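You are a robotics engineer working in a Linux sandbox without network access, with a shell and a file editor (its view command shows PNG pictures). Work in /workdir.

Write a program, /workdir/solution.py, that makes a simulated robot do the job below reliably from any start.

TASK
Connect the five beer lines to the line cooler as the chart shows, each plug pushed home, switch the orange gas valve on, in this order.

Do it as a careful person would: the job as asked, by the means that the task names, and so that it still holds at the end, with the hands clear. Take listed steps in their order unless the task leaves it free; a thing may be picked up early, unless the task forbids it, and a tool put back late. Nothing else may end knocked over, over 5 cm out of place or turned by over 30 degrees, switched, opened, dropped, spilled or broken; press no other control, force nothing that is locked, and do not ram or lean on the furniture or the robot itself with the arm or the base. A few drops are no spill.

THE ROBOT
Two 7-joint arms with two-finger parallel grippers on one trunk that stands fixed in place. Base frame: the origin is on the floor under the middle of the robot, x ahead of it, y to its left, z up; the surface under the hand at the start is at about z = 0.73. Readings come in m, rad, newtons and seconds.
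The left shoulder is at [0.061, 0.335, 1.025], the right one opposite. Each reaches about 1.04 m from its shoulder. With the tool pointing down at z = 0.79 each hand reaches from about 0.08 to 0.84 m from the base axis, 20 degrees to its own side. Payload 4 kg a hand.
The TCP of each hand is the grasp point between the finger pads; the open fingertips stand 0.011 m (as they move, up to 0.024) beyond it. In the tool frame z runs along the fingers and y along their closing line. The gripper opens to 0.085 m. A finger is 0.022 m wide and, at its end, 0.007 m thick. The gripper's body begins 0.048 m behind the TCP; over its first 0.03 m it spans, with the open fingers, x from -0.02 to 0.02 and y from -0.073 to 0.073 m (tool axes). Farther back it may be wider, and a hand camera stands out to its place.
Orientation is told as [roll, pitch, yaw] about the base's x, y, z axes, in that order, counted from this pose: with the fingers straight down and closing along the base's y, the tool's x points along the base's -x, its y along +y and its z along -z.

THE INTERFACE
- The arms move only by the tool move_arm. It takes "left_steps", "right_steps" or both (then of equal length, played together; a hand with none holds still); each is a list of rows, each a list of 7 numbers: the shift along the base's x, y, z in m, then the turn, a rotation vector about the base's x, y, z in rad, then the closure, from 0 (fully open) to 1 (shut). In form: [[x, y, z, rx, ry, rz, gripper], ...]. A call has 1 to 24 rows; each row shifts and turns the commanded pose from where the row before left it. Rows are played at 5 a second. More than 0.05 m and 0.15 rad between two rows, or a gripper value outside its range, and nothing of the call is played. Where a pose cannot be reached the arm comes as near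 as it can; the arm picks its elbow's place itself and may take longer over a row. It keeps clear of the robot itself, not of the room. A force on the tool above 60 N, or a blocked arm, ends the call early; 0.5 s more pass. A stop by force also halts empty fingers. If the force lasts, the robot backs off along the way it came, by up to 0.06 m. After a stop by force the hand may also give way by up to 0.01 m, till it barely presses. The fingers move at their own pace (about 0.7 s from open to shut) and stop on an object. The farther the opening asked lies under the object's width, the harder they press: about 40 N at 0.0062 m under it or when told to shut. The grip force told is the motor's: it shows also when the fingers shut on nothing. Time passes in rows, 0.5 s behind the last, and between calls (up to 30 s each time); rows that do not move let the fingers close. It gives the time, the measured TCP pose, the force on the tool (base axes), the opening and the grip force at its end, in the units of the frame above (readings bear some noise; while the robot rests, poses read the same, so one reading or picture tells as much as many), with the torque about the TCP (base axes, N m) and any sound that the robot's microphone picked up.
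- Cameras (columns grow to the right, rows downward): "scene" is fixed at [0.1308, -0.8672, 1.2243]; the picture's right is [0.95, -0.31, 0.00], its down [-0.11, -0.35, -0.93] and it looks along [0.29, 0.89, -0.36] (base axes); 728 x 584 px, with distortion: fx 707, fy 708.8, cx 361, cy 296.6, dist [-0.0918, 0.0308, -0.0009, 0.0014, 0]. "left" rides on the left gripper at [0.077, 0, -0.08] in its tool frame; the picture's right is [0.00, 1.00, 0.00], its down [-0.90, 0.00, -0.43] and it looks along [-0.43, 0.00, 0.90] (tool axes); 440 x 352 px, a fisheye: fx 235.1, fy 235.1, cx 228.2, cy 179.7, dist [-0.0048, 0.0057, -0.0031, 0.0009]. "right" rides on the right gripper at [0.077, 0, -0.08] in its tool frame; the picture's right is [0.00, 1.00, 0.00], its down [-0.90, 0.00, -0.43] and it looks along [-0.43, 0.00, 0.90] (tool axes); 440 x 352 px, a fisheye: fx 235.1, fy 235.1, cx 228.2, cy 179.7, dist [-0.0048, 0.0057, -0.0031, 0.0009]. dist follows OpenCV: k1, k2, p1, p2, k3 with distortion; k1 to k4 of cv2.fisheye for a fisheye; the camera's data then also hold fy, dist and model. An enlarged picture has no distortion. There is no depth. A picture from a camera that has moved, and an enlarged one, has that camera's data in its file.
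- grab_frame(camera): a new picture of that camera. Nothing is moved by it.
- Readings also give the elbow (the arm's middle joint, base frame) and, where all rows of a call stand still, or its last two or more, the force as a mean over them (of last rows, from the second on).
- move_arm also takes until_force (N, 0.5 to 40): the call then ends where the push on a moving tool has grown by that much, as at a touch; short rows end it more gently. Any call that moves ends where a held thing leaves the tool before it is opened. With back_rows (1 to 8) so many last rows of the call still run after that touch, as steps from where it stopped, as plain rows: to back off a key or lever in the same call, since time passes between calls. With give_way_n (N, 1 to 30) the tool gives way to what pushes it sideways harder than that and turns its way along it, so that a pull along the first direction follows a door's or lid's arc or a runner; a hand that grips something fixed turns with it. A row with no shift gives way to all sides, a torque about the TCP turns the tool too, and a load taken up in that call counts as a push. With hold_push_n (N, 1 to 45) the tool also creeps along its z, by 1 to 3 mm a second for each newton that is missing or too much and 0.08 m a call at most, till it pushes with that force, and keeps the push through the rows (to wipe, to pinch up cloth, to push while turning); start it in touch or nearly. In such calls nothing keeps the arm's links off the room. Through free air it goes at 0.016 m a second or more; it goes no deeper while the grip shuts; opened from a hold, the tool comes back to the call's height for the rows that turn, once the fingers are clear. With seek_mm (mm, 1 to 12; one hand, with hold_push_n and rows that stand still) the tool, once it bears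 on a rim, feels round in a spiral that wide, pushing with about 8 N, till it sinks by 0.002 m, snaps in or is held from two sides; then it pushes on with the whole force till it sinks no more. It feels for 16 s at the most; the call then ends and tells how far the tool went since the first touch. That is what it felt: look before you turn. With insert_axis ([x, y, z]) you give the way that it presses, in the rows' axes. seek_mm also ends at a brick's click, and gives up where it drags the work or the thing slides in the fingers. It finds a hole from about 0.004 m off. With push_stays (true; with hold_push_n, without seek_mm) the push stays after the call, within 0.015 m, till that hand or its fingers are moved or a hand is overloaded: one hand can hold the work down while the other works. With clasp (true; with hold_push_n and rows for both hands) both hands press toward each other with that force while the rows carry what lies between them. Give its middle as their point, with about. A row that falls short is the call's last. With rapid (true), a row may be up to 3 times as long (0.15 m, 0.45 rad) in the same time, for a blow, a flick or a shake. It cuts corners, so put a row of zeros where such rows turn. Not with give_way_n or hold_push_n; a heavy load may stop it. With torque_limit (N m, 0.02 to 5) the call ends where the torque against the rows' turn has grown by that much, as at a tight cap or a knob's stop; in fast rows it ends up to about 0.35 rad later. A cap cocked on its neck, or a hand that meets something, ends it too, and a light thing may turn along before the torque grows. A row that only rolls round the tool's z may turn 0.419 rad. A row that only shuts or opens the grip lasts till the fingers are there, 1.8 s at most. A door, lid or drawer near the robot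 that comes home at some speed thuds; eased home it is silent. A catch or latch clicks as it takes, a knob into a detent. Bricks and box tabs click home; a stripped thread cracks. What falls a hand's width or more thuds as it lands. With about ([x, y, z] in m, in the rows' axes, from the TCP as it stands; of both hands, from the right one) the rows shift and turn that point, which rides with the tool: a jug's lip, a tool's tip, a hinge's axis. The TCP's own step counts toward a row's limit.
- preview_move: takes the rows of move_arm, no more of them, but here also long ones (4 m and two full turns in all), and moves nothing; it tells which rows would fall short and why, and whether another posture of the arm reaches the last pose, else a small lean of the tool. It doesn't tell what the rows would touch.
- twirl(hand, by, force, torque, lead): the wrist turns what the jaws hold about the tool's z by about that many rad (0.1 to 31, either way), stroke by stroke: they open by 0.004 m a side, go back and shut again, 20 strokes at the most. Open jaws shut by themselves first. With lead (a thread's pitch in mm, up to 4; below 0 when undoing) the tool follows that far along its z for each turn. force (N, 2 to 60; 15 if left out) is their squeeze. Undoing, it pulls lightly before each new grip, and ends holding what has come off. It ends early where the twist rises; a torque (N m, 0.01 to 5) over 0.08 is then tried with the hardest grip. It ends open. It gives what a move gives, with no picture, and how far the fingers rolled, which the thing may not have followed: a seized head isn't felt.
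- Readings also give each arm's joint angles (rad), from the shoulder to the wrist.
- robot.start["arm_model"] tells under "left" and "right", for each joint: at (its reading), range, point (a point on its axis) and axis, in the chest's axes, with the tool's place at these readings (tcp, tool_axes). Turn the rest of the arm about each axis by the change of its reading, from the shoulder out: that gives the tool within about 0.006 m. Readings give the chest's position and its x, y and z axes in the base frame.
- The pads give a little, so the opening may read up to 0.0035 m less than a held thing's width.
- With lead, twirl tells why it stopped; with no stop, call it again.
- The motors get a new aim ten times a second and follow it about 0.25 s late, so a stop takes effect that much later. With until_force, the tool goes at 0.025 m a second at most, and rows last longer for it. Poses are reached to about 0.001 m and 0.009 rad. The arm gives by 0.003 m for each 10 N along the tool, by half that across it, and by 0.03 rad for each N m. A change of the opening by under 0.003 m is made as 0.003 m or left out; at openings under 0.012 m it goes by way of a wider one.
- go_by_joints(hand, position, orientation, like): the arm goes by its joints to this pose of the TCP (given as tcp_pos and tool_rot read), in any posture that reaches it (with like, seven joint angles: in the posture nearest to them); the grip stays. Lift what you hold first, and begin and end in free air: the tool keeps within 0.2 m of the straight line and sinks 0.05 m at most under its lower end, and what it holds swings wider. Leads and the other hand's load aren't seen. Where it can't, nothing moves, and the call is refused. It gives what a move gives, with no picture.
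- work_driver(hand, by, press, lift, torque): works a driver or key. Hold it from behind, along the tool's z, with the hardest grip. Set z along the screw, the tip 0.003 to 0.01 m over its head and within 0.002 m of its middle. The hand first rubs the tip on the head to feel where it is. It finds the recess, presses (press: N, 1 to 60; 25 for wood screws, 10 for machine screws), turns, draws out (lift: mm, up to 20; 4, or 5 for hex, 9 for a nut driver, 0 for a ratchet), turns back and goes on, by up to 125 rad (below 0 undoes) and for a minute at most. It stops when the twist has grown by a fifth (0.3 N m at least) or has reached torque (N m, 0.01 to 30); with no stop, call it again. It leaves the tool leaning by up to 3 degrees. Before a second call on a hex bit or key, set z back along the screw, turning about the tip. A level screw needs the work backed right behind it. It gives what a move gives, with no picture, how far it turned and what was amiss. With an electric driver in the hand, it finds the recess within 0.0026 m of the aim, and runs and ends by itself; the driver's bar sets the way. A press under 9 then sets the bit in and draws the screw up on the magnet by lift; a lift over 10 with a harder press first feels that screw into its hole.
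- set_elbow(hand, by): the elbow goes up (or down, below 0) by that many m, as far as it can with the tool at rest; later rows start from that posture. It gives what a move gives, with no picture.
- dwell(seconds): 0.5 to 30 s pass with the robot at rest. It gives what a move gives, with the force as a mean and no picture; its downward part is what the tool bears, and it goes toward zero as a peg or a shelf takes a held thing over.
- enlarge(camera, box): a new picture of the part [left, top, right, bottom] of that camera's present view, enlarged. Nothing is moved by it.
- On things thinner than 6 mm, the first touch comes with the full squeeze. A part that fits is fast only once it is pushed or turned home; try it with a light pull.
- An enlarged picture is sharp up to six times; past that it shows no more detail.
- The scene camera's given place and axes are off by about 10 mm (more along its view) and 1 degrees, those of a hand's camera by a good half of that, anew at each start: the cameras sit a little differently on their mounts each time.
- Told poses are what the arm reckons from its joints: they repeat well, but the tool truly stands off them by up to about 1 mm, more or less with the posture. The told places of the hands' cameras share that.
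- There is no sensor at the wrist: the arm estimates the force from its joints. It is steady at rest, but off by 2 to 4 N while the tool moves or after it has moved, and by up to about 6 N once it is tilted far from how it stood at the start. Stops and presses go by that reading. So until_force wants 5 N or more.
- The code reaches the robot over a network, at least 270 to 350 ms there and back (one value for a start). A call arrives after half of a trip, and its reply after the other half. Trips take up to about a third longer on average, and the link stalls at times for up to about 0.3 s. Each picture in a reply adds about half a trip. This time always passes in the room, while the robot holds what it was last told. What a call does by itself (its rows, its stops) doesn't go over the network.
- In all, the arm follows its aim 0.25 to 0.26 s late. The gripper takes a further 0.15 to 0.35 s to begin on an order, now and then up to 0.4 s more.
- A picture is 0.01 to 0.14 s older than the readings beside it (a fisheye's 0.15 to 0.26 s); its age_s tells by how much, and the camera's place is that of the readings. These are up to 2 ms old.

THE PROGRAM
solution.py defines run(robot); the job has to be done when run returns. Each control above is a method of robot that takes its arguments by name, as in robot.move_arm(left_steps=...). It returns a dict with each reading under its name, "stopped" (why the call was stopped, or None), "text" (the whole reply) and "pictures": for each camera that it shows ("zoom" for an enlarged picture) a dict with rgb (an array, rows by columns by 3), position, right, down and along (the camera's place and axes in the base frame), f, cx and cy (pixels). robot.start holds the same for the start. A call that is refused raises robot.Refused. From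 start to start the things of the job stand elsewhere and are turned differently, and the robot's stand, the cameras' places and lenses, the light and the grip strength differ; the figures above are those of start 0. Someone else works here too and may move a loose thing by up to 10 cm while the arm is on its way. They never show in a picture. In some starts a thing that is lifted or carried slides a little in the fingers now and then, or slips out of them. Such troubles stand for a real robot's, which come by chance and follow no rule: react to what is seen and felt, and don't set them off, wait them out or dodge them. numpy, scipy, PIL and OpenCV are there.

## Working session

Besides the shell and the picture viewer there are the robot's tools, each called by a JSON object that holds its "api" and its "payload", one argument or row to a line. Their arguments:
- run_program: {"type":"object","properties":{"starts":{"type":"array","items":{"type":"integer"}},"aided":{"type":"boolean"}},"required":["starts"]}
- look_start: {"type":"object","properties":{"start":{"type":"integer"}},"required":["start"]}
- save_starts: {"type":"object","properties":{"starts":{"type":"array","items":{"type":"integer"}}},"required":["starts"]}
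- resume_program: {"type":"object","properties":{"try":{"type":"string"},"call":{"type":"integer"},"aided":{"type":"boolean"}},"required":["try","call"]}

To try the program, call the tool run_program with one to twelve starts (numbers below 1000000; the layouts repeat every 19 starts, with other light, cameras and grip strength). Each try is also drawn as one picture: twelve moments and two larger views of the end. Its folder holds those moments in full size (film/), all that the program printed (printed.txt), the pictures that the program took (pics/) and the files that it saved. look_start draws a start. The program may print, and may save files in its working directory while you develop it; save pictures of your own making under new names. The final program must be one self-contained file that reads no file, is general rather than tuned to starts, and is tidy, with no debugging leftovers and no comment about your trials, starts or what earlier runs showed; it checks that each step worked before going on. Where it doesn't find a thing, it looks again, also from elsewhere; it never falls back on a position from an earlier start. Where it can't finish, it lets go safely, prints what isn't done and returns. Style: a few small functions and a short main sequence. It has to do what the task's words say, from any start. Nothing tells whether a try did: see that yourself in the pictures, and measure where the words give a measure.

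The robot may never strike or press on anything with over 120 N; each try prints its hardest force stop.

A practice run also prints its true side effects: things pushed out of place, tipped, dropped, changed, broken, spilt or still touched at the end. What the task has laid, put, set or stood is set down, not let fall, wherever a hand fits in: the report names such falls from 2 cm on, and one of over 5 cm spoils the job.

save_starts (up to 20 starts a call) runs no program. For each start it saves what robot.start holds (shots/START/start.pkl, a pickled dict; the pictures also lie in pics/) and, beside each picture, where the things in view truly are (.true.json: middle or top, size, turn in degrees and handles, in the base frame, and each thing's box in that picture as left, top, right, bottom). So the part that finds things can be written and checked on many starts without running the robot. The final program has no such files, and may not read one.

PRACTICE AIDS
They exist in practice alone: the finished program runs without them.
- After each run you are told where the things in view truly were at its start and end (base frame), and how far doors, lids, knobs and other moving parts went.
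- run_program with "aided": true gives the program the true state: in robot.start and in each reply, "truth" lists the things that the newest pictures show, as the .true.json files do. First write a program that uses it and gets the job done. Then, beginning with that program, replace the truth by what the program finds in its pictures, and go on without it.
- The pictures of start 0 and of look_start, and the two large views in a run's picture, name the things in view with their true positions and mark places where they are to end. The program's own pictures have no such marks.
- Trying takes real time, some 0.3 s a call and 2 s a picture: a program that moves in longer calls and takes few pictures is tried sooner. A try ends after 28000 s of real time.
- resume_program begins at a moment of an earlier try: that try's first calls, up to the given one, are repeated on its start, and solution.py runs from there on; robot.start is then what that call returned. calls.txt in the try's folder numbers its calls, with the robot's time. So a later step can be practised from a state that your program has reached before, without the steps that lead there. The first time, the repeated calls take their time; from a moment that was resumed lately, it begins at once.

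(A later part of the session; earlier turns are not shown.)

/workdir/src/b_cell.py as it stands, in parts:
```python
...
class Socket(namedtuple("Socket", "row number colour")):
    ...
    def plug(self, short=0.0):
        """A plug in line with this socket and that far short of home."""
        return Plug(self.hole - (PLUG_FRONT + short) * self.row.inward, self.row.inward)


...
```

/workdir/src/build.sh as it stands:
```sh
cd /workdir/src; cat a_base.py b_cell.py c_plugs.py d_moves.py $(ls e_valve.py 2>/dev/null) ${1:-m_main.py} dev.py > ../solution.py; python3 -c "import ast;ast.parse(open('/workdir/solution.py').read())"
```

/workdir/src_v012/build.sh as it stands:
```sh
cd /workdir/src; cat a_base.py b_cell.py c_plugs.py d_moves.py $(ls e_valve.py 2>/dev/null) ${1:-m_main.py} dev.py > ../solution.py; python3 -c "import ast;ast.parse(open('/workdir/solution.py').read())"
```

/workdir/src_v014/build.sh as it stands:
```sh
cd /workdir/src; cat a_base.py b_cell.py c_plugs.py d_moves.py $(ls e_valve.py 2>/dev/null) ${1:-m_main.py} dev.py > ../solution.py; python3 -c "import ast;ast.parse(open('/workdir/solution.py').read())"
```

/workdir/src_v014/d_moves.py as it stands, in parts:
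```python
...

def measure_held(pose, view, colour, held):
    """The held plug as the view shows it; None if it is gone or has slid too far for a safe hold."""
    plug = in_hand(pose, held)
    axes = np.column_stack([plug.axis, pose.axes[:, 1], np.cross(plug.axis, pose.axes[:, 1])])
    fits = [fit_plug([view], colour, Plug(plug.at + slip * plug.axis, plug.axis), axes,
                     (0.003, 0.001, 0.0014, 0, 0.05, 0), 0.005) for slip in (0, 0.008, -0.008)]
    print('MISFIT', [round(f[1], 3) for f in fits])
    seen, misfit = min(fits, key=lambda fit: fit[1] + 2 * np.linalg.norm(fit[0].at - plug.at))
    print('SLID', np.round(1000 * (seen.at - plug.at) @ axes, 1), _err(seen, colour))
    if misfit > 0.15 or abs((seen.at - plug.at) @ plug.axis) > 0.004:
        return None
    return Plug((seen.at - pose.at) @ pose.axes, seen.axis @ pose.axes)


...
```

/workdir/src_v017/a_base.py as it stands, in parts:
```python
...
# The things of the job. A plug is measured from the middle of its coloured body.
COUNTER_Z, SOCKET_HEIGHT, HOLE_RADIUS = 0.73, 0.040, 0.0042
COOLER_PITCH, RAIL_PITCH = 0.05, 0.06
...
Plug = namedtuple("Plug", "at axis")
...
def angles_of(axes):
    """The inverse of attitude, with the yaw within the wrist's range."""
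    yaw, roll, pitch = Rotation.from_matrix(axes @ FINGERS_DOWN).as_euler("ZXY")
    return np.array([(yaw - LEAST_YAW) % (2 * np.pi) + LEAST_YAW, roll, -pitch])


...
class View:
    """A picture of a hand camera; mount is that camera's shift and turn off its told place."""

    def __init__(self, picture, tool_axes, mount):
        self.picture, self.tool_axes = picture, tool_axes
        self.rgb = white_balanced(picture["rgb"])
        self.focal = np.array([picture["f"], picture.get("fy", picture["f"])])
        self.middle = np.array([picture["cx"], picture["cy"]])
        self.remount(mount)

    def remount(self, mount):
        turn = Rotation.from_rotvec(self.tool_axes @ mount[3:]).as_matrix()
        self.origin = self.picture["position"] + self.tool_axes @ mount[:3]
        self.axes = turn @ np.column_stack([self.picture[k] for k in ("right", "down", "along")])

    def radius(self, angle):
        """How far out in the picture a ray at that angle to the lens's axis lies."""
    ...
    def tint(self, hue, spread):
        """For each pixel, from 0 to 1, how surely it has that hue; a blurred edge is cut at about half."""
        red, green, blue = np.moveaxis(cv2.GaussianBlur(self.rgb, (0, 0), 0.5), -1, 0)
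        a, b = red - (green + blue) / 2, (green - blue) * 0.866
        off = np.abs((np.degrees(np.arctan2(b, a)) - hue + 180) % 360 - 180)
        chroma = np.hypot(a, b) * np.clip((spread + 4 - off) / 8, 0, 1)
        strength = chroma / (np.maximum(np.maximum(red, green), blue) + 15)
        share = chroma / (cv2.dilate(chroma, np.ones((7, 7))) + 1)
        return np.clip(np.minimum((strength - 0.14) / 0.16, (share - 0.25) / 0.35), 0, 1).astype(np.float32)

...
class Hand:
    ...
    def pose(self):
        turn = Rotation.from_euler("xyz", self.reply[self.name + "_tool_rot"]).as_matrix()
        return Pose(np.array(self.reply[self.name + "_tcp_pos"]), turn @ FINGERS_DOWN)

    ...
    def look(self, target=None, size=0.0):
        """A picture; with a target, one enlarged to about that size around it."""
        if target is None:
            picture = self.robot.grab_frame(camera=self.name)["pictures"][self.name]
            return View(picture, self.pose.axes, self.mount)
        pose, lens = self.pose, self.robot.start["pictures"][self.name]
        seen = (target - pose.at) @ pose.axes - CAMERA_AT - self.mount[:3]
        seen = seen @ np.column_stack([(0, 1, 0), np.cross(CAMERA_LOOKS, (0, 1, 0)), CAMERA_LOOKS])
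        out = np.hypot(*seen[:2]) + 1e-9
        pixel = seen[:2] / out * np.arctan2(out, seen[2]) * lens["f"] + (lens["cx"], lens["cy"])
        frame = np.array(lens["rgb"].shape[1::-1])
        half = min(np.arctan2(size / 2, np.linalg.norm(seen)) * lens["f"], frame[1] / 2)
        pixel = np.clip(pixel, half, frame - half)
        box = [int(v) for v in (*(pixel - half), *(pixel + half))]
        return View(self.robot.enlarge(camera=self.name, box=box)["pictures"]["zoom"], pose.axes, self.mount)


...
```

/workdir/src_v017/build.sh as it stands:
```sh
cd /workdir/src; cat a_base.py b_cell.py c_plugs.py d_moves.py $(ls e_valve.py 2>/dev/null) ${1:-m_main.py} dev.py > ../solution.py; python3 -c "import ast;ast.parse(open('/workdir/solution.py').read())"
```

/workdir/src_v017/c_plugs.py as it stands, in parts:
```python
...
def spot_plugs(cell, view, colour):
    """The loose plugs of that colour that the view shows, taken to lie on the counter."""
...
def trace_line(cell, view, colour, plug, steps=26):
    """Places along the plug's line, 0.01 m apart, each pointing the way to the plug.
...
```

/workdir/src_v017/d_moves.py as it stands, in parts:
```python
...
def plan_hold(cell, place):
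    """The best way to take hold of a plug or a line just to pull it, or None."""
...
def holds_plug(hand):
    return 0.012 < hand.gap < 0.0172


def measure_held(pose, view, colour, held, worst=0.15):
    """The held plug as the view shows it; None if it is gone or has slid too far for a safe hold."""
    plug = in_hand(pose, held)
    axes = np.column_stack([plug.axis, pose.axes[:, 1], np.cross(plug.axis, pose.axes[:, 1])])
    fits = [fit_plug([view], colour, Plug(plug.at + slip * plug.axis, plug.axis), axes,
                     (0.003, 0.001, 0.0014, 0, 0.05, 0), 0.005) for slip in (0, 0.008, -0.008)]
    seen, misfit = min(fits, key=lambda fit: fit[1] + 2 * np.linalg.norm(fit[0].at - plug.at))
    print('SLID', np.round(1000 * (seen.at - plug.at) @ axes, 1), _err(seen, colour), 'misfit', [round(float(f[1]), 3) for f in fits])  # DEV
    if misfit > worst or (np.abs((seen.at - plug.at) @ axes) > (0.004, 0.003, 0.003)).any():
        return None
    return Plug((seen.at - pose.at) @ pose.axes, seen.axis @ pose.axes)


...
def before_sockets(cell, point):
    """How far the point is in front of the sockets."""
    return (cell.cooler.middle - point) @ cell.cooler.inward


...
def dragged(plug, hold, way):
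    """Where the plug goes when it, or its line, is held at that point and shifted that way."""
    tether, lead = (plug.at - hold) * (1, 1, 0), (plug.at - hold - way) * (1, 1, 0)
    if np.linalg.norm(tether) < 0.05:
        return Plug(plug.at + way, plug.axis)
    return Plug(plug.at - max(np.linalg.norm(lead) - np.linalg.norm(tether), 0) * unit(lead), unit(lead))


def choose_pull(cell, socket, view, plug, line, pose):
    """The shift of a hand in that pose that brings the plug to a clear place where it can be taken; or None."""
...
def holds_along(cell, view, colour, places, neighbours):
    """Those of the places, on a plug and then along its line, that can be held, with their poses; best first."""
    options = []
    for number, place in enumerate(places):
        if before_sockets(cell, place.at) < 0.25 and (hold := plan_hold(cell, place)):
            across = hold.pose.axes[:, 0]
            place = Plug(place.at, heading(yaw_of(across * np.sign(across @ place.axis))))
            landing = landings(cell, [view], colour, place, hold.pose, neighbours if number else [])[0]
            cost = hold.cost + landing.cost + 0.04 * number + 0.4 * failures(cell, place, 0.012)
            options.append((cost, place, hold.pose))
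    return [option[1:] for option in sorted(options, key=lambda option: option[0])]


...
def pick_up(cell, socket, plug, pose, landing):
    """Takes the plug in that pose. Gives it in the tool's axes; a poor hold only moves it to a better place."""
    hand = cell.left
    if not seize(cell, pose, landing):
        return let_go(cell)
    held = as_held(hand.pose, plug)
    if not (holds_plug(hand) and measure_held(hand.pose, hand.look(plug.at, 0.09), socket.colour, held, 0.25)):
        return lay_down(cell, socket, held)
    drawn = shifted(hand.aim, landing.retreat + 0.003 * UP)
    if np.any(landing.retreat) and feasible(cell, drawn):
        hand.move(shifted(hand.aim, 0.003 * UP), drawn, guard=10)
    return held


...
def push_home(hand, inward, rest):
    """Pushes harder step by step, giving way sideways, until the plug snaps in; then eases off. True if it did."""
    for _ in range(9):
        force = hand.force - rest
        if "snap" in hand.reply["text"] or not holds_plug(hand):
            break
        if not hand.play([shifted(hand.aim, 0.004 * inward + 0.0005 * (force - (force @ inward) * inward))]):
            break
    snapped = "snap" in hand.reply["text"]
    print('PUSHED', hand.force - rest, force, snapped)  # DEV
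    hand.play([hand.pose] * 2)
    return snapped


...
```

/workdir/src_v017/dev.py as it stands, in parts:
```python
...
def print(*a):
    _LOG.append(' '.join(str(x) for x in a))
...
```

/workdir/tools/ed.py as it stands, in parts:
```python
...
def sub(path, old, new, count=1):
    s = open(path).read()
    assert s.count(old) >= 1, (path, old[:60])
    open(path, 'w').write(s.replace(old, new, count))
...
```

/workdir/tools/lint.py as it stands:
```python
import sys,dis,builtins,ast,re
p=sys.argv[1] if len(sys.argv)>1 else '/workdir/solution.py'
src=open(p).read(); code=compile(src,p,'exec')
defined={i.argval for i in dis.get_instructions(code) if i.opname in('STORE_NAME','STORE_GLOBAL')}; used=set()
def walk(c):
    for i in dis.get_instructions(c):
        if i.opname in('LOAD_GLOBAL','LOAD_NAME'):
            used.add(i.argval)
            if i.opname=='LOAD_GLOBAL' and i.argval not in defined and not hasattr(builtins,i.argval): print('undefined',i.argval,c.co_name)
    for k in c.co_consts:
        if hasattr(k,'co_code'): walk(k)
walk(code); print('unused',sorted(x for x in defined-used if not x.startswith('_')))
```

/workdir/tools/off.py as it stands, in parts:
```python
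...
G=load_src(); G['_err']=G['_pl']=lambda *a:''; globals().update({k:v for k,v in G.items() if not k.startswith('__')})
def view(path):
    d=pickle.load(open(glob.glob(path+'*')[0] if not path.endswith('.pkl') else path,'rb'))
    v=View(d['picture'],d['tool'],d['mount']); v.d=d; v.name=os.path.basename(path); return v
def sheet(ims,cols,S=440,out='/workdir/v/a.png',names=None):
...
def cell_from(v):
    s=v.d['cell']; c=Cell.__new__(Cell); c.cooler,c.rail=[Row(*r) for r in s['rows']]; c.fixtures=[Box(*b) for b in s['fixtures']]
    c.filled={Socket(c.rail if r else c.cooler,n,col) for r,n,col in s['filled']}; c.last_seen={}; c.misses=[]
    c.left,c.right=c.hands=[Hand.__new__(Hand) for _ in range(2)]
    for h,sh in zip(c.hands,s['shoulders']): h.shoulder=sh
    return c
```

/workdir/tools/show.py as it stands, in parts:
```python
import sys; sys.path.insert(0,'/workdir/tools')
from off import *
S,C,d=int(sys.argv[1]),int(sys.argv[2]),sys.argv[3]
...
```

```bash
cd /workdir; cat > /tmp/e2.py <<'E'
import sys; sys.path.insert(0,'/workdir/tools')
from ed import *
p='/workdir/src/a_base.py'
sub(p,'''    """A picture of a hand camera; mount is that camera's shift and turn off its told place."""

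    def __init__(self, picture, tool_axes, mount):
        self.picture, self.tool_axes = picture, tool_axes
''','''    """A picture of a hand camera; mount is that camera's shift and turn off its told place.

    In a close-up, where gloss and shadow make a plug pale, fainter colours count.
    """

    def __init__(self, picture, tool_axes, mount, close_up=False):
        self.picture, self.tool_axes, self.faintest = picture, tool_axes, 0.07 if close_up else 0.14
''')
sub(p,'''        return np.clip(np.minimum((strength - 0.14) / 0.16, (share - 0.25) / 0.35), 0, 1).astype(np.float32)''',
'''        return np.clip(np.minimum(0.875 * (strength / self.faintest - 1), (share - 0.25) / 0.35), 0, 1).astype(np.float32)''')
sub(p,'''        return View(self.robot.enlarge(camera=self.name, box=box)["pictures"]["zoom"], pose.axes, self.mount)''',
'''        picture = self.robot.enlarge(camera=self.name, box=box)["pictures"]["zoom"]
        return View(picture, pose.axes, self.mount, close_up=size < 0.1)''')
p='/workdir/src/d_moves.py'
sub(p,'''def measure_held(pose, view, colour, held, worst=0.15):
    """The held plug as the view shows it; None if it is gone or has slid too far for a safe hold."""
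''','''def measure_held(pose, view, colour, held):
    """The held plug as the view shows it, or as it was if that is unclear; None if it is gone or has slid too far."""
''')
sub(p,'''    if misfit > worst or (np.abs((seen.at - plug.at) @ axes) > (0.004, 0.003, 0.003)).any():
        return None
    return Plug((seen.at - pose.at) @ pose.axes, seen.axis @ pose.axes)
''','''    if misfit > 0.3 or (misfit < 0.2 and (np.abs((seen.at - plug.at) @ axes) > (0.004, 0.003, 0.003)).any()):
        return None
    return Plug((seen.at - pose.at) @ pose.axes, seen.axis @ pose.axes) if misfit < 0.15 else held
''')
sub(p,"socket.colour, held, 0.25)):","socket.colour, held)):")
sub(p,'''        if "snap" in hand.reply["text"] or not holds_plug(hand):''','''        if "snap" in hand.reply["text"] or not holds_plug(hand) or force @ inward < -42:''')
p='/workdir/tools/off.py'
sub(p,"v=View(d['picture'],d['tool'],d['mount']);","v=View(d['picture'],d['tool'],d['mount'],any(k in glob.glob(path+'*')[0] for k in ('pick_up','take_aim','sight_socket')));")
E
python3 /tmp/e2.py; python3 tools/digest.py 017_start7 | cut -c1-200; python3 tools/show.py 600 3 017_start7 54 55 56; ls runs/017_start7 | sed -n 55,66p
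```

```text
=== SOCKET red 0.190
 v22/c45 0.246,-0.091 y102 ci w(0,0,0,0.024,0.0) h h push-15.9 True
=== SOCKET red -0.03
 v26/c66 0.336,-0.049 y-53 ci w(0.07,-0.012,0,0.024,0.039) h h push-11.5 True
=== SOCKET green 0.140
 v30/c87 0.375,-0.051 y65 ci w(0,0,0,0.024,0.025) h h[1, 1, -2] RIM [-13.3 -0.6 0. ] push-23.3 True
=== SOCKET green -0.15
 v34/c109 0.426,-0.020 y-34 ci w(0.05,0,0,0.024,0.037) h[2, 0, 4]ERR[-8, 7, 4]-None LAY PULL[-0.05 0.01 0. ]
 v38/c123 0.387,-0.020 y-48 ci w(0.02,0,0,0.024,0.027) h h push-11. True
=== SOCKET purple 0.240
 v42/c143 0.351,0.308 y110 ci w(0,0,0,0.024,0.0) h h push-12.1 True
=== SOCKET purple -0.21
 v46/c162 0.299,0.337 y86 ci w(0.12,-0.024,0,0.024,0.041) h h push-14.5 True
=== SOCKET yellow 0.290
 v50/c186 0.268,0.379 y91 ci w(0.03,0,0,0.019,0.035) h h push-8.3 True
=== SOCKET yellow 0.020
 v54/c206 0.221,0.425 y84 CI-None
NOTE no hold 25
 ~
 v56/c212 0.221,0.425 y84 CI-None
NOTE no hold 25
 v58/c216 0.222,0.425 y84 REACH(look_down)
NOTE no hold 25
 v60/c220 0.222,0.425 y84 CI-None
NOTE no hold 25
 v62/c224 0.221,0.425 y84 CI-None
NOTE no hold 25
 v64/c228 0.221,0.425 y84 REACH(look_down)
NOTE no hold 25
 v66/c232 0.221,0.425 y84 CI-None
NOTE no hold 25
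 v68/c236 0.221,0.425 y84 CI-None
NOTE no hold 25
 v70/c240 0.221,0.425 y84 REACH(look_down)
NOTE no hold 25
 v72/c244 0.222,0.425 y84 CI-None
NOTE no hold 25
 v74/c248 0.221,0.425 y84 CI-None
NOTE no hold 25
 v76/c252 0.221,0.425 y84 REACH(look_down)
NOTE no hold 25
 v78/c256 0.221,0.425 y84 CI-None
NOTE no hold 25
 v80/c260 0.221,0.425 y84 CI-None
NOTE no hold 25
 v82/c264 0.222,0.424 y84 REACH(look_down)
NOTE no hold 25
 v84/c268 0.221,0.425 y84 CI-None
NOTE no hold 25
FAILED the yellow line could not be connected
v047_close_in.pkl
v048_pick_up.pkl
v049_take_aim.pkl
v050_find_plug.pkl
v051_close_in.pkl
v052_pick_up.pkl
v053_take_aim.pkl
v054_find_plug.pkl
v055_free_plug.pkl
v056_find_plug.pkl
v057_free_plug.pkl
v058_find_plug.pkl
```

View /workdir/v/a.png

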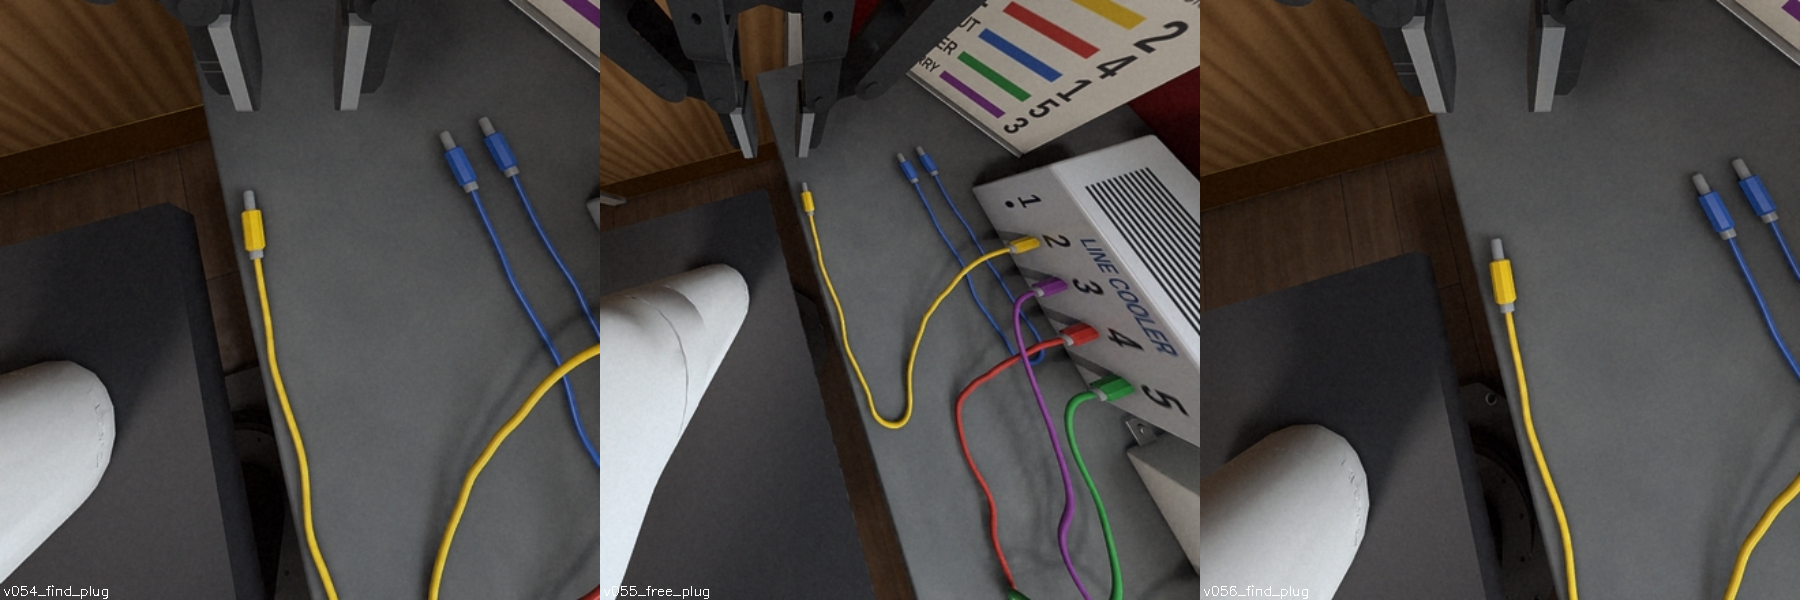

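```bash
cd /workdir; cat tools/t_pull.py; cat > /tmp/e3.py <<'E'
import sys; sys.path.insert(0,'/workdir/tools')
from ed import *
p='/workdir/src/d_moves.py'
sub(p,'''        if before_sockets(cell, place.at) < 0.25 and (hold := plan_hold(cell, place)):
''','''        to_edge = COUNTER_DEPTH - before_sockets(cell, place.at)
        if to_edge > -0.005 and (hold := plan_hold(cell, place)):
''')
sub(p,'''            options.append((cost, place, hold.pose))''','''            options.append((cost + 20 * max(0.015 - to_edge, 0), place, hold.pose))''')
p='/workdir/src/a_base.py'
sub(p,'COUNTER_Z, SOCKET_HEIGHT, HOLE_RADIUS = 0.73, 0.040, 0.0042','COUNTER_Z, COUNTER_DEPTH, SOCKET_HEIGHT, HOLE_RADIUS = 0.73, 0.275, 0.040, 0.0042')
E
python3 /tmp/e3.py; cat > /tmp/t2.py <<'E'
import sys; sys.path.insert(0,'/workdir/tools')
from off import *
import off; off.G['print']=lambda *a:None
v=view('/workdir/runs/017_start7/v055_'); cell=cell_from(v); col='yellow'
socket=Socket(cell.rail,0,col)
pl=spot_plugs(cell,view('/workdir/runs/017_start7/v054_'),col); print(pl); plug=pl[0]
line=trace_line(cell,v,col,plug)
for place,pose in holds_along(cell,v,col,[plug,*line[1::2]],[])[:5]:
    w=choose_pull(cell,socket,v,plug,line,pose)
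    print(place.at,angles_of(pose.axes),w, w is not None and dragged(plug,pose.at,w))
E
python3 /tmp/t2.py
```

```text
import sys,time; sys.path.insert(0,'/workdir/tools')
from off import *
import re
ims=[];names=[]
for run in sys.argv[1:]:
    log=open(f'/workdir/runs/{run}/log.txt').read().split('\n'); seen=[]
    for l in log:
        if l.startswith('==='): col=l.split()[2]; hole=np.array(re.search(r'\[(.*)\]',l)[1].split(),float)
        if m:=re.match(r'  find_plug -> \[(.*?)\] yaw (\S+)',l): plug=Plug(np.array([float(x) for x in m[1].split()]),heading(np.radians(float(m[2]))))
        if (m:=re.match(r'  PIC (v\d+_(pull_clear|free_plug))',l)) and not any(np.linalg.norm(plug.at-p)<0.012 for p in seen):
            v=view(f'/workdir/runs/{run}/{m[1]}')
            if v.rgb.shape[0]!=v.rgb.shape[1] and 0: continue
            seen.append(plug.at); c=cell_from(v); t=time.time()
            s=min([Socket(r,k,col) for r in (c.cooler,c.rail) for k in range(5)],key=lambda s:np.linalg.norm(s.hole-hole))
            ends=[(e,trace_line(c,v,col,e)) for e in (plug,Plug(plug.at,-plug.axis))]; plug,line=ends[len(ends[0][1])<4<len(ends[1][1])]
            im=np.ascontiguousarray(v.rgb.clip(0,255).astype(np.uint8)); P=lambda p:tuple(int(x) for x in v.project(p))
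            for place,pose in holds_along(c,v,col,[plug,*line[1::2]],[]):
                way=choose_pull(c,s,v,plug,line,pose)
                if way is not None:
                    cv2.arrowedLine(im,P(place.at),P(place.at+way),(255,255,255),2); e=dragged(plug,place.at,way); cv2.arrowedLine(im,P(e.at-.02*e.axis),P(e.at+.03*e.axis),(255,128,0),2); break
            cv2.circle(im,P(plug.at),5,(0,255,255),1)
            ims.append(im[::-1,::-1]); names.append(f'{run} {m[1][:4]} {bool(plan_grasp(c,s,plug))} {time.time()-t:.1f}s')
sheet(ims[:12],4,380,names=names)
[Plug(at=array([0.2212, 0.4247, 0.7375]), axis=array([0.1012, 0.9949, 0.    ]))]
[0.2212 0.4247 0.7375] [ 1.4694  0.27   -0.    ] [ 0.0569 -0.0698  0.    ] Plug(at=array([0.2781, 0.355 , 0.7375]), axis=array([0.1012, 0.9949, 0.    ]))
[0.2156 0.2057 0.7325] [1.7694 0.     0.2   ] [ 0.1791 -0.0182  0.    ] Plug(at=array([0.2644, 0.3643, 0.7375]), axis=array([-0.5816,  0.8135, -0.    ]))
[0.2186 0.186  0.7325] [1.6694 0.     0.2   ] [ 0.1585 -0.0854  0.    ] Plug(at=array([0.2726, 0.3158, 0.7375]), axis=array([-0.4268,  0.9043, -0.    ]))
[0.2186 0.1661 0.7325] [ 1.6194  0.09   -0.    ] [ 0.1585 -0.0854  0.    ] Plug(at=array([0.2708, 0.3158, 0.7375]), axis=array([-0.4146,  0.91  , -0.    ]))
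[0.2117 0.2253 0.7325] [1.9194 0.     0.2   ] [ 0.1585 -0.0854  0.    ] Plug(at=array([0.2775, 0.3162, 0.7375]), axis=array([-0.4607,  0.8876, -0.    ]))
```

```bash
cd /workdir/src; sh build.sh; python3 ../tools/lint.py 2>&1 | tail
```

```text
unused []
```

{"api": "run_program", "payload": {
  "starts": [1,4,6,8,9,10,7,11],
  "aided": true
}}

```text
start 1: the program ran to its end; ended at 743 s after 318 calls; force stops 0; side effects: none; picture: runs/018_start1/film.png
truly, at the start (base frame, m): yellow line middle [0.215, 0.08, 0.73]; yellow plug middle [0.243, 0.235, 0.737], turned -18.0 degrees; yellow plug middle [0.277, 0.224, 0.737], turned -18.0 degrees; red line middle [0.287, -0.254, 0.733]; red plug middle [0.285, -0.097, 0.737], turned 0.0 degrees; red plug middle [0.321, -0.1, 0.737], turned 170.0 degrees; blue line middle [0.49, 0.283, 0.795]; blue plug middle [0.451, 0.395, 0.737], turned 10.0 degrees; blue plug middle [0.488, 0.403, 0.737], turned -171.0 degrees; green line middle [0.411, -0.162, 0.733]; green plug middle [0.379, -0.007, 0.737], turned 179.0 degrees; green plug middle [0.415, -0.004, 0.737], turned 10.0 degrees; purple line middle [0.403, 0.237, 0.733]; purple plug middle [0.329, 0.376, 0.737], turned -165.0 degrees; purple plug middle [0.363, 0.389, 0.737], turned 26.0 degrees; orange gas valve middle [0.372, -0.361, 0.784], turned to 0.0 degrees (shut 0.0, open 90.0)
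truly, at the end (base frame, m): yellow line middle [0.369, 0.05, 0.768]; yellow plug middle [0.467, 0.24, 0.77], turned -89.0 degrees; yellow plug middle [0.467, -0.03, 0.77], turned -84.0 degrees; red line middle [0.328, -0.004, 0.747]; red plug middle [0.467, 0.14, 0.77], turned -71.0 degrees; red plug middle [0.467, -0.09, 0.77], turned 12.0 degrees; blue line middle [0.393, 0.06, 0.771]; blue plug middle [0.467, -0.15, 0.77], turned -90.0 degrees; blue plug middle [0.467, 0.29, 0.77], turned -89.0 degrees; green line middle [0.338, -0.057, 0.745]; green plug middle [0.465, 0.09, 0.77], turned 83.0 degrees; green plug middle [0.467, -0.21, 0.77], turned 42.0 degrees; purple line middle [0.406, -0.042, 0.764]; purple plug middle [0.467, -0.269, 0.77], turned -93.0 degrees; purple plug middle [0.467, 0.19, 0.77], turned 88.0 degrees; orange gas valve middle [0.348, -0.385, 0.784], turned to 90.0 degrees (shut 0.0, open 90.0)
truly, parts that move: orange gas valve turns from 0 (shut) to 90 (open) degrees: 0 at the start, 0 to 90 on the way, 90 at the end
SUCCESS
takes 12 rims 1 heard []

start 4: the program ran to its end; ended at 742 s after 304 calls; force stops 0; side effects: none; picture: runs/018_start4/film.png
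truly, at the start (base frame, m): yellow line middle [0.284, 0.265, 0.733]; yellow plug middle [0.274, 0.411, 0.737], turned -165.0 degrees; yellow plug middle [0.307, 0.422, 0.737], turned 22.0 degrees; red line middle [0.27, -0.22, 0.733]; red plug middle [0.24, -0.065, 0.737], turned 11.0 degrees; red plug middle [0.276, -0.062, 0.737], turned -180.0 degrees; blue line middle [0.415, 0.223, 0.735]; blue plug middle [0.444, 0.364, 0.737], turned -177.0 degrees; blue plug middle [0.48, 0.367, 0.737], turned 9.0 degrees; green line middle [0.387, -0.238, 0.734]; green plug middle [0.383, -0.119, 0.737], turned 11.0 degrees; green plug middle [0.419, -0.127, 0.737], turned 165.0 degrees; purple line middle [0.386, 0.173, 0.733]; purple plug middle [0.316, 0.314, 0.737], turned -164.0 degrees; purple plug middle [0.349, 0.326, 0.737], turned 26.0 degrees; orange gas valve middle [0.372, -0.361, 0.784], turned to 0.0 degrees (shut 0.0, open 90.0)
truly, at the end (base frame, m): yellow line middle [0.347, 0.112, 0.75]; yellow plug middle [0.467, -0.03, 0.77], turned -95.0 degrees; yellow plug middle [0.467, 0.24, 0.77], turned -92.0 degrees; red line middle [0.325, 0.022, 0.743]; red plug middle [0.467, 0.14, 0.77], turned -28.0 degrees; red plug middle [0.467, -0.09, 0.77], turned 80.0 degrees; blue line middle [0.395, 0.078, 0.76]; blue plug middle [0.466, -0.149, 0.77], turned 89.0 degrees; blue plug middle [0.467, 0.29, 0.77], turned 54.0 degrees; green line middle [0.351, -0.073, 0.745]; green plug middle [0.467, 0.09, 0.77], turned -32.0 degrees; green plug middle [0.467, -0.21, 0.77], turned 80.0 degrees; purple line middle [0.392, -0.04, 0.758]; purple plug middle [0.467, -0.269, 0.77], turned 102.0 degrees; purple plug middle [0.467, 0.19, 0.77], turned -49.0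 degrees; orange gas valve middle [0.348, -0.385, 0.784], turned to 89.5 degrees (shut 0.0, open 90.0)
truly, parts that move: orange gas valve turns from 0 (shut) to 90 (open) degrees: 0 at the start, 0 to 89.5 on the way, 89.5 at the end
SUCCESS
takes 11 rims 0 heard []

start 6: the program ran to its end; ended at 954 s after 391 calls; force stops 0; side effects: none; picture: runs/018_start6/film.png
truly, at the start (base frame, m): yellow line middle [0.326, 0.274, 0.734]; yellow plug middle [0.246, 0.415, 0.737], turned -153.0 degrees; yellow plug middle [0.272, 0.416, 0.737], turned -152.0 degrees; red line middle [0.357, -0.139, 0.733]; red plug middle [0.28, -0.002, 0.737], turned 29.0 degrees; red plug middle [0.313, 0.012, 0.737], turned -161.0 degrees; blue line middle [0.445, 0.27, 0.733]; blue plug middle [0.44, 0.427, 0.737], turned 172.0 degrees; blue plug middle [0.456, 0.426, 0.737], turned 4.0 degrees; green line middle [0.439, -0.15, 0.733]; green plug middle [0.414, 0.002, 0.737], turned 6.0 degrees; green plug middle [0.45, 0.004, 0.737], turned 13.0 degrees; purple line middle [0.308, 0.259, 0.735]; purple plug middle [0.341, 0.422, 0.738], turned -126.0 degrees; purple plug middle [0.405, 0.38, 0.738], turned -51.0 degrees; orange gas valve middle [0.372, -0.311, 0.784], turned to 0.0 degrees (shut 0.0, open 90.0)
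truly, at the end (base frame, m): yellow line middle [0.408, 0.098, 0.761]; yellow plug middle [0.467, 0.02, 0.77], turned -92.0 degrees; yellow plug middle [0.467, 0.29, 0.77], turned 86.0 degrees; red line middle [0.328, 0.046, 0.746]; red plug middle [0.467, 0.19, 0.77], turned 5.0 degrees; red plug middle [0.467, -0.04, 0.77], turned 83.0 degrees; blue line middle [0.394, 0.118, 0.765]; blue plug middle [0.466, -0.1, 0.77], turned 92.0 degrees; green line middle [0.336, 0.006, 0.746]; green plug middle [0.467, 0.14, 0.77], turned -38.0 degrees; green plug middle [0.467, -0.16, 0.77], turned 82.0 degrees; purple line middle [0.408, 0.011, 0.76]; purple plug middle [0.467, -0.22, 0.77], turned -91.0 degrees; purple plug middle [0.467, 0.24, 0.77], turned -86.0 degrees; orange gas valve middle [0.348, -0.335, 0.784], turned to 90.0 degrees (shut 0.0, open 90.0); clear barrel middle [0.382, -0.68, 0.77], turned -90.0 degrees
truly, parts that move: orange gas valve turns from 0 (shut) to 90 (open) degrees: 0 at the start, 0 to 90 on the way, 90 at the end
SUCCESS
takes 19 rims 3 heard []

start 8: the program ran to its end; ended at 952 s after 387 calls; force stops 0; side effects: none; picture: runs/018_start8/film.png
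truly, at the start (base frame, m): yellow line middle [0.328, 0.184, 0.735]; yellow plug middle [0.296, 0.337, 0.738], turned -44.0 degrees; yellow plug middle [0.315, 0.34, 0.742], turned 1.0 degrees; red line middle [0.273, -0.17, 0.733]; red plug middle [0.242, -0.016, 0.737], turned 20.0 degrees; red plug middle [0.278, -0.012, 0.737], turned -177.0 degrees; blue line middle [0.428, 0.349, 0.733]; blue plug middle [0.472, 0.494, 0.737], turned 163.0 degrees; blue plug middle [0.507, 0.486, 0.737], turned -11.0 degrees; green line middle [0.384, -0.129, 0.733]; green plug middle [0.363, -0.004, 0.737], turned -178.0 degrees; green plug middle [0.398, -0.001, 0.737], turned 9.0 degrees; purple line middle [0.333, 0.329, 0.733]; purple plug middle [0.376, 0.481, 0.737], turned 150.0 degrees; purple plug middle [0.409, 0.467, 0.737], turned -18.0 degrees; orange gas valve middle [0.372, -0.261, 0.784], turned to 0.0 degrees (shut 0.0, open 90.0)
truly, at the end (base frame, m): yellow line middle [0.389, 0.173, 0.756]; yellow plug middle [0.467, 0.34, 0.77], turned 86.0 degrees; yellow plug middle [0.467, 0.07, 0.77], turned -90.0 degrees; red line middle [0.324, 0.126, 0.743]; red plug middle [0.467, 0.24, 0.77], turned 73.0 degrees; red plug middle [0.466, 0.01, 0.77], turned -83.0 degrees; blue line middle [0.402, 0.157, 0.771]; blue plug middle [0.467, 0.39, 0.77], turned 0.0 degrees; blue plug middle [0.467, -0.05, 0.77], turned -91.0 degrees; green line middle [0.342, 0.042, 0.745]; green plug middle [0.467, 0.19, 0.77], turned 75.0 degrees; green plug middle [0.467, -0.11, 0.77], turned -58.0 degrees; purple line middle [0.401, 0.06, 0.764]; purple plug middle [0.467, -0.17, 0.77], turned -91.0 degrees; purple plug middle [0.466, 0.29, 0.77], turned 124.0 degrees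; orange gas valve middle [0.348, -0.285, 0.784], turned to 90.0 degrees (shut 0.0, open 90.0)
truly, parts that move: orange gas valve turns from 0 (shut) to 90 (open) degrees: 0 at the start, 0 to 90 on the way, 90 at the end
FAILED the gas valve is not on
takes 15 rims 0 heard []

start 9: the program ran to its end; ended at 1342 s after 548 calls; force stops 0; side effects: none; picture: runs/018_start9/film.png
truly, at the start (base frame, m): yellow line middle [0.227, 0.097, 0.733]; yellow plug middle [0.249, 0.253, 0.737], turned -14.0 degrees; yellow plug middle [0.284, 0.244, 0.737], turned -14.0 degrees; red line middle [0.296, -0.237, 0.733]; red plug middle [0.277, -0.091, 0.737], turned 27.0 degrees; red plug middle [0.311, -0.079, 0.737], turned -163.0 degrees; blue line middle [0.389, 0.131, 0.755]; blue plug middle [0.395, 0.269, 0.738], turned -2.0 degrees; blue plug middle [0.43, 0.265, 0.738], turned -6.0 degrees; green line middle [0.43, -0.131, 0.733]; green plug middle [0.395, 0.018, 0.737], turned 22.0 degrees; green plug middle [0.431, 0.029, 0.738], turned 161.0 degrees; purple line middle [0.378, 0.255, 0.733]; purple plug middle [0.398, 0.382, 0.737], turned -159.0 degrees; purple plug middle [0.43, 0.398, 0.737], turned 31.0 degrees; orange gas valve middle [0.372, -0.361, 0.784], turned to 0.0 degrees (shut 0.0, open 90.0)
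truly, at the end (base frame, m): yellow line middle [0.35, 0.104, 0.761]; yellow plug middle [0.467, -0.03, 0.77], turned -89.0 degrees; yellow plug middle [0.467, 0.24, 0.77], turned -91.0 degrees; red line middle [0.324, 0.007, 0.747]; red plug middle [0.467, 0.14, 0.77], turned -81.0 degrees; red plug middle [0.467, -0.09, 0.77], turned -76.0 degrees; blue line middle [0.363, 0.196, 0.752]; blue plug middle [0.467, 0.29, 0.77], turned -88.0 degrees; blue plug middle [0.453, 0.239, 0.738], turned -61.0 degrees; green line middle [0.336, -0.047, 0.749]; green plug middle [0.467, 0.09, 0.77], turned 87.0 degrees; green plug middle [0.467, -0.209, 0.77], turned -83.0 degrees; purple line middle [0.364, 0.113, 0.733]; purple plug middle [0.342, 0.238, 0.738], turned -133.0 degrees; purple plug middle [0.407, 0.262, 0.738], turned 30.0 degrees; orange gas valve middle [0.372, -0.361, 0.784], turned to 0.0 degrees (shut 0.0, open 90.0)
truly, parts that move: orange gas valve turns from 0 (shut) to 90 (open) degrees: 0 at the start, 0 to 0 on the way, 0 at the end
FAILED the blue line could not be connected
takes 26 rims 1 heard []

start 10: the program ran to its end; ended at 863 s after 355 calls; force stops 0; side effects: none; picture: runs/018_start10/film.png
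truly, at the start (base frame, m): yellow line middle [0.365, 0.253, 0.737]; yellow plug middle [0.296, 0.39, 0.739], turned -5.0 degrees; yellow plug middle [0.349, 0.408, 0.738], turned 36.0 degrees; red line middle [0.258, -0.161, 0.724]; red plug middle [0.297, -0.009, 0.737], turned -24.0 degrees; red plug middle [0.331, -0.024, 0.737], turned -24.0 degrees; blue line middle [0.531, 0.285, 0.793]; blue plug middle [0.486, 0.4, 0.737], turned 11.0 degrees; blue plug middle [0.522, 0.408, 0.737], turned -171.0 degrees; green line middle [0.385, -0.178, 0.733]; green plug middle [0.441, -0.031, 0.737], turned 146.0 degrees; green plug middle [0.473, -0.048, 0.737], turned -23.0 degrees; purple line middle [0.387, 0.171, 0.734]; purple plug middle [0.358, 0.32, 0.738], turned -168.0 degrees; purple plug middle [0.397, 0.333, 0.737], turned 55.0 degrees; orange gas valve middle [0.422, -0.361, 0.784], turned to 0.0 degrees (shut 0.0, open 90.0)
truly, at the end (base frame, m): yellow line middle [0.467, 0.042, 0.76]; yellow plug middle [0.517, 0.24, 0.77], turned 91.0 degrees; yellow plug middle [0.517, -0.03, 0.77], turned 85.0 degrees; red line middle [0.381, -0.009, 0.748]; red plug middle [0.517, 0.14, 0.77], turned -89.0 degrees; red plug middle [0.517, -0.09, 0.769], turned -82.0 degrees; blue line middle [0.462, 0.057, 0.77]; blue plug middle [0.517, -0.15, 0.77], turned -91.0 degrees; blue plug middle [0.517, 0.29, 0.77], turned -89.0 degrees; green line middle [0.384, -0.05, 0.749]; green plug middle [0.517, 0.09, 0.77], turned 34.0 degrees; green plug middle [0.517, -0.209, 0.77], turned 53.0 degrees; purple line middle [0.477, -0.033, 0.765]; purple plug middle [0.517, -0.269, 0.77], turned 89.0 degrees; purple plug middle [0.517, 0.19, 0.77], turned 56.0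 degrees; orange gas valve middle [0.398, -0.385, 0.784], turned to 90.0 degrees (shut 0.0, open 90.0)
truly, parts that move: orange gas valve turns from 0 (shut) to 90 (open) degrees: 0 at the start, 0 to 90 on the way, 90 at the end
SUCCESS
takes 12 rims 2 heard []

start 7: the program ran to its end; ended at 826 s after 344 calls; force stops 0; side effects: none; picture: runs/018_start7/film.png
truly, at the start (base frame, m): yellow line middle [0.251, 0.226, 0.733]; yellow plug middle [0.232, 0.383, 0.737], turned 174.0 degrees; yellow plug middle [0.268, 0.383, 0.737], turned 5.0 degrees; red line middle [0.286, -0.202, 0.733]; red plug middle [0.244, -0.087, 0.737], turned 20.0 degrees; red plug middle [0.279, -0.079, 0.737], turned -172.0 degrees; blue line middle [0.422, 0.278, 0.733]; blue plug middle [0.392, 0.433, 0.737], turned 178.0 degrees; blue plug middle [0.427, 0.436, 0.737], turned 9.0 degrees; green line middle [0.416, -0.178, 0.742]; green plug middle [0.377, -0.048, 0.737], turned 154.0 degrees; green plug middle [0.409, -0.064, 0.737], turned 154.0 degrees; purple line middle [0.386, 0.159, 0.733]; purple plug middle [0.315, 0.3, 0.737], turned -167.0 degrees; purple plug middle [0.349, 0.312, 0.737], turned 25.0 degrees; orange gas valve middle [0.372, -0.311, 0.784], turned to 0.0 degrees (shut 0.0, open 90.0)
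truly, at the end (base frame, m): yellow line middle [0.351, 0.153, 0.746]; yellow plug middle [0.467, 0.02, 0.77], turned -89.0 degrees; yellow plug middle [0.466, 0.29, 0.77], turned -64.0 degrees; red line middle [0.344, 0.043, 0.744]; red plug middle [0.467, 0.19, 0.77], turned -71.0 degrees; red plug middle [0.467, -0.04, 0.77], turned 3.0 degrees; blue line middle [0.387, 0.12, 0.763]; blue plug middle [0.467, -0.1, 0.77], turned -97.0 degrees; blue plug middle [0.467, 0.34, 0.77], turned -29.0 degrees; green line middle [0.363, -0.017, 0.753]; green plug middle [0.467, 0.14, 0.77], turned 90.0 degrees; green plug middle [0.467, -0.16, 0.77], turned 89.0 degrees; purple line middle [0.415, 0.011, 0.766]; purple plug middle [0.467, -0.219, 0.77], turned 93.0 degrees; purple plug middle [0.467, 0.24, 0.77], turned 88.0 degrees; orange gas valve middle [0.348, -0.335, 0.784], turned to 89.8 degrees (shut 0.0, open 90.0)
truly, parts that move: orange gas valve turns from 0 (shut) to 90 (open) degrees: 0 at the start, 0 to 89.8 on the way, 89.8 at the end
SUCCESS
takes 15 rims 0 heard []

start 11: the program ran to its end; ended at 860 s after 364 calls; force stops 0; side effects: none; picture: runs/018_start11/film.png
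truly, at the start (base frame, m): yellow line middle [0.409, 0.361, 0.733]; yellow plug middle [0.369, 0.514, 0.737], turned -177.0 degrees; yellow plug middle [0.404, 0.517, 0.737], turned 10.0 degrees; red line middle [0.403, -0.06, 0.736]; red plug middle [0.246, -0.019, 0.737], turned -10.0 degrees; red plug middle [0.301, 0.065, 0.738], turned -60.0 degrees; blue line middle [0.479, 0.233, 0.733]; blue plug middle [0.461, 0.394, 0.737], turned 178.0 degrees; blue plug middle [0.497, 0.386, 0.737], turned 5.0 degrees; green line middle [0.356, -0.048, 0.733]; green plug middle [0.418, 0.097, 0.737], turned -32.0 degrees; green plug middle [0.449, 0.077, 0.737], turned 146.0 degrees; purple line middle [0.412, 0.192, 0.739]; purple plug middle [0.323, 0.321, 0.739], turned 17.0 degrees; purple plug middle [0.406, 0.35, 0.738], turned -12.0 degrees; orange gas valve middle [0.422, -0.261, 0.784], turned to 0.0 degrees (shut 0.0, open 90.0)
truly, at the end (base frame, m): yellow line middle [0.393, 0.205, 0.75]; yellow plug middle [0.516, 0.07, 0.77], turned -108.0 degrees; yellow plug middle [0.517, 0.34, 0.77], turned -76.0 degrees; red line middle [0.434, 0.063, 0.754]; red plug middle [0.517, 0.24, 0.77], turned -78.0 degrees; red plug middle [0.517, 0.01, 0.77], turned 89.0 degrees; blue line middle [0.42, 0.17, 0.75]; blue plug middle [0.517, 0.39, 0.77], turned 86.0 degrees; blue plug middle [0.517, -0.05, 0.77], turned 109.0 degrees; green line middle [0.387, 0.037, 0.744]; green plug middle [0.517, 0.19, 0.77], turned -77.0 degrees; green plug middle [0.517, -0.11, 0.77], turned 80.0 degrees; purple line middle [0.467, 0.048, 0.766]; purple plug middle [0.517, 0.29, 0.77], turned 93.0 degrees; purple plug middle [0.517, -0.17, 0.77], turned 89.0 degrees;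 orange gas valve middle [0.398, -0.285, 0.784], turned to 89.9 degrees (shut 0.0, open 90.0)
truly, parts that move: orange gas valve turns from 0 (shut) to 90 (open) degrees: 0 at the start, 0 to 89.9 on the way, 89.9 at the end
SUCCESS
takes 15 rims 0 heard []
```

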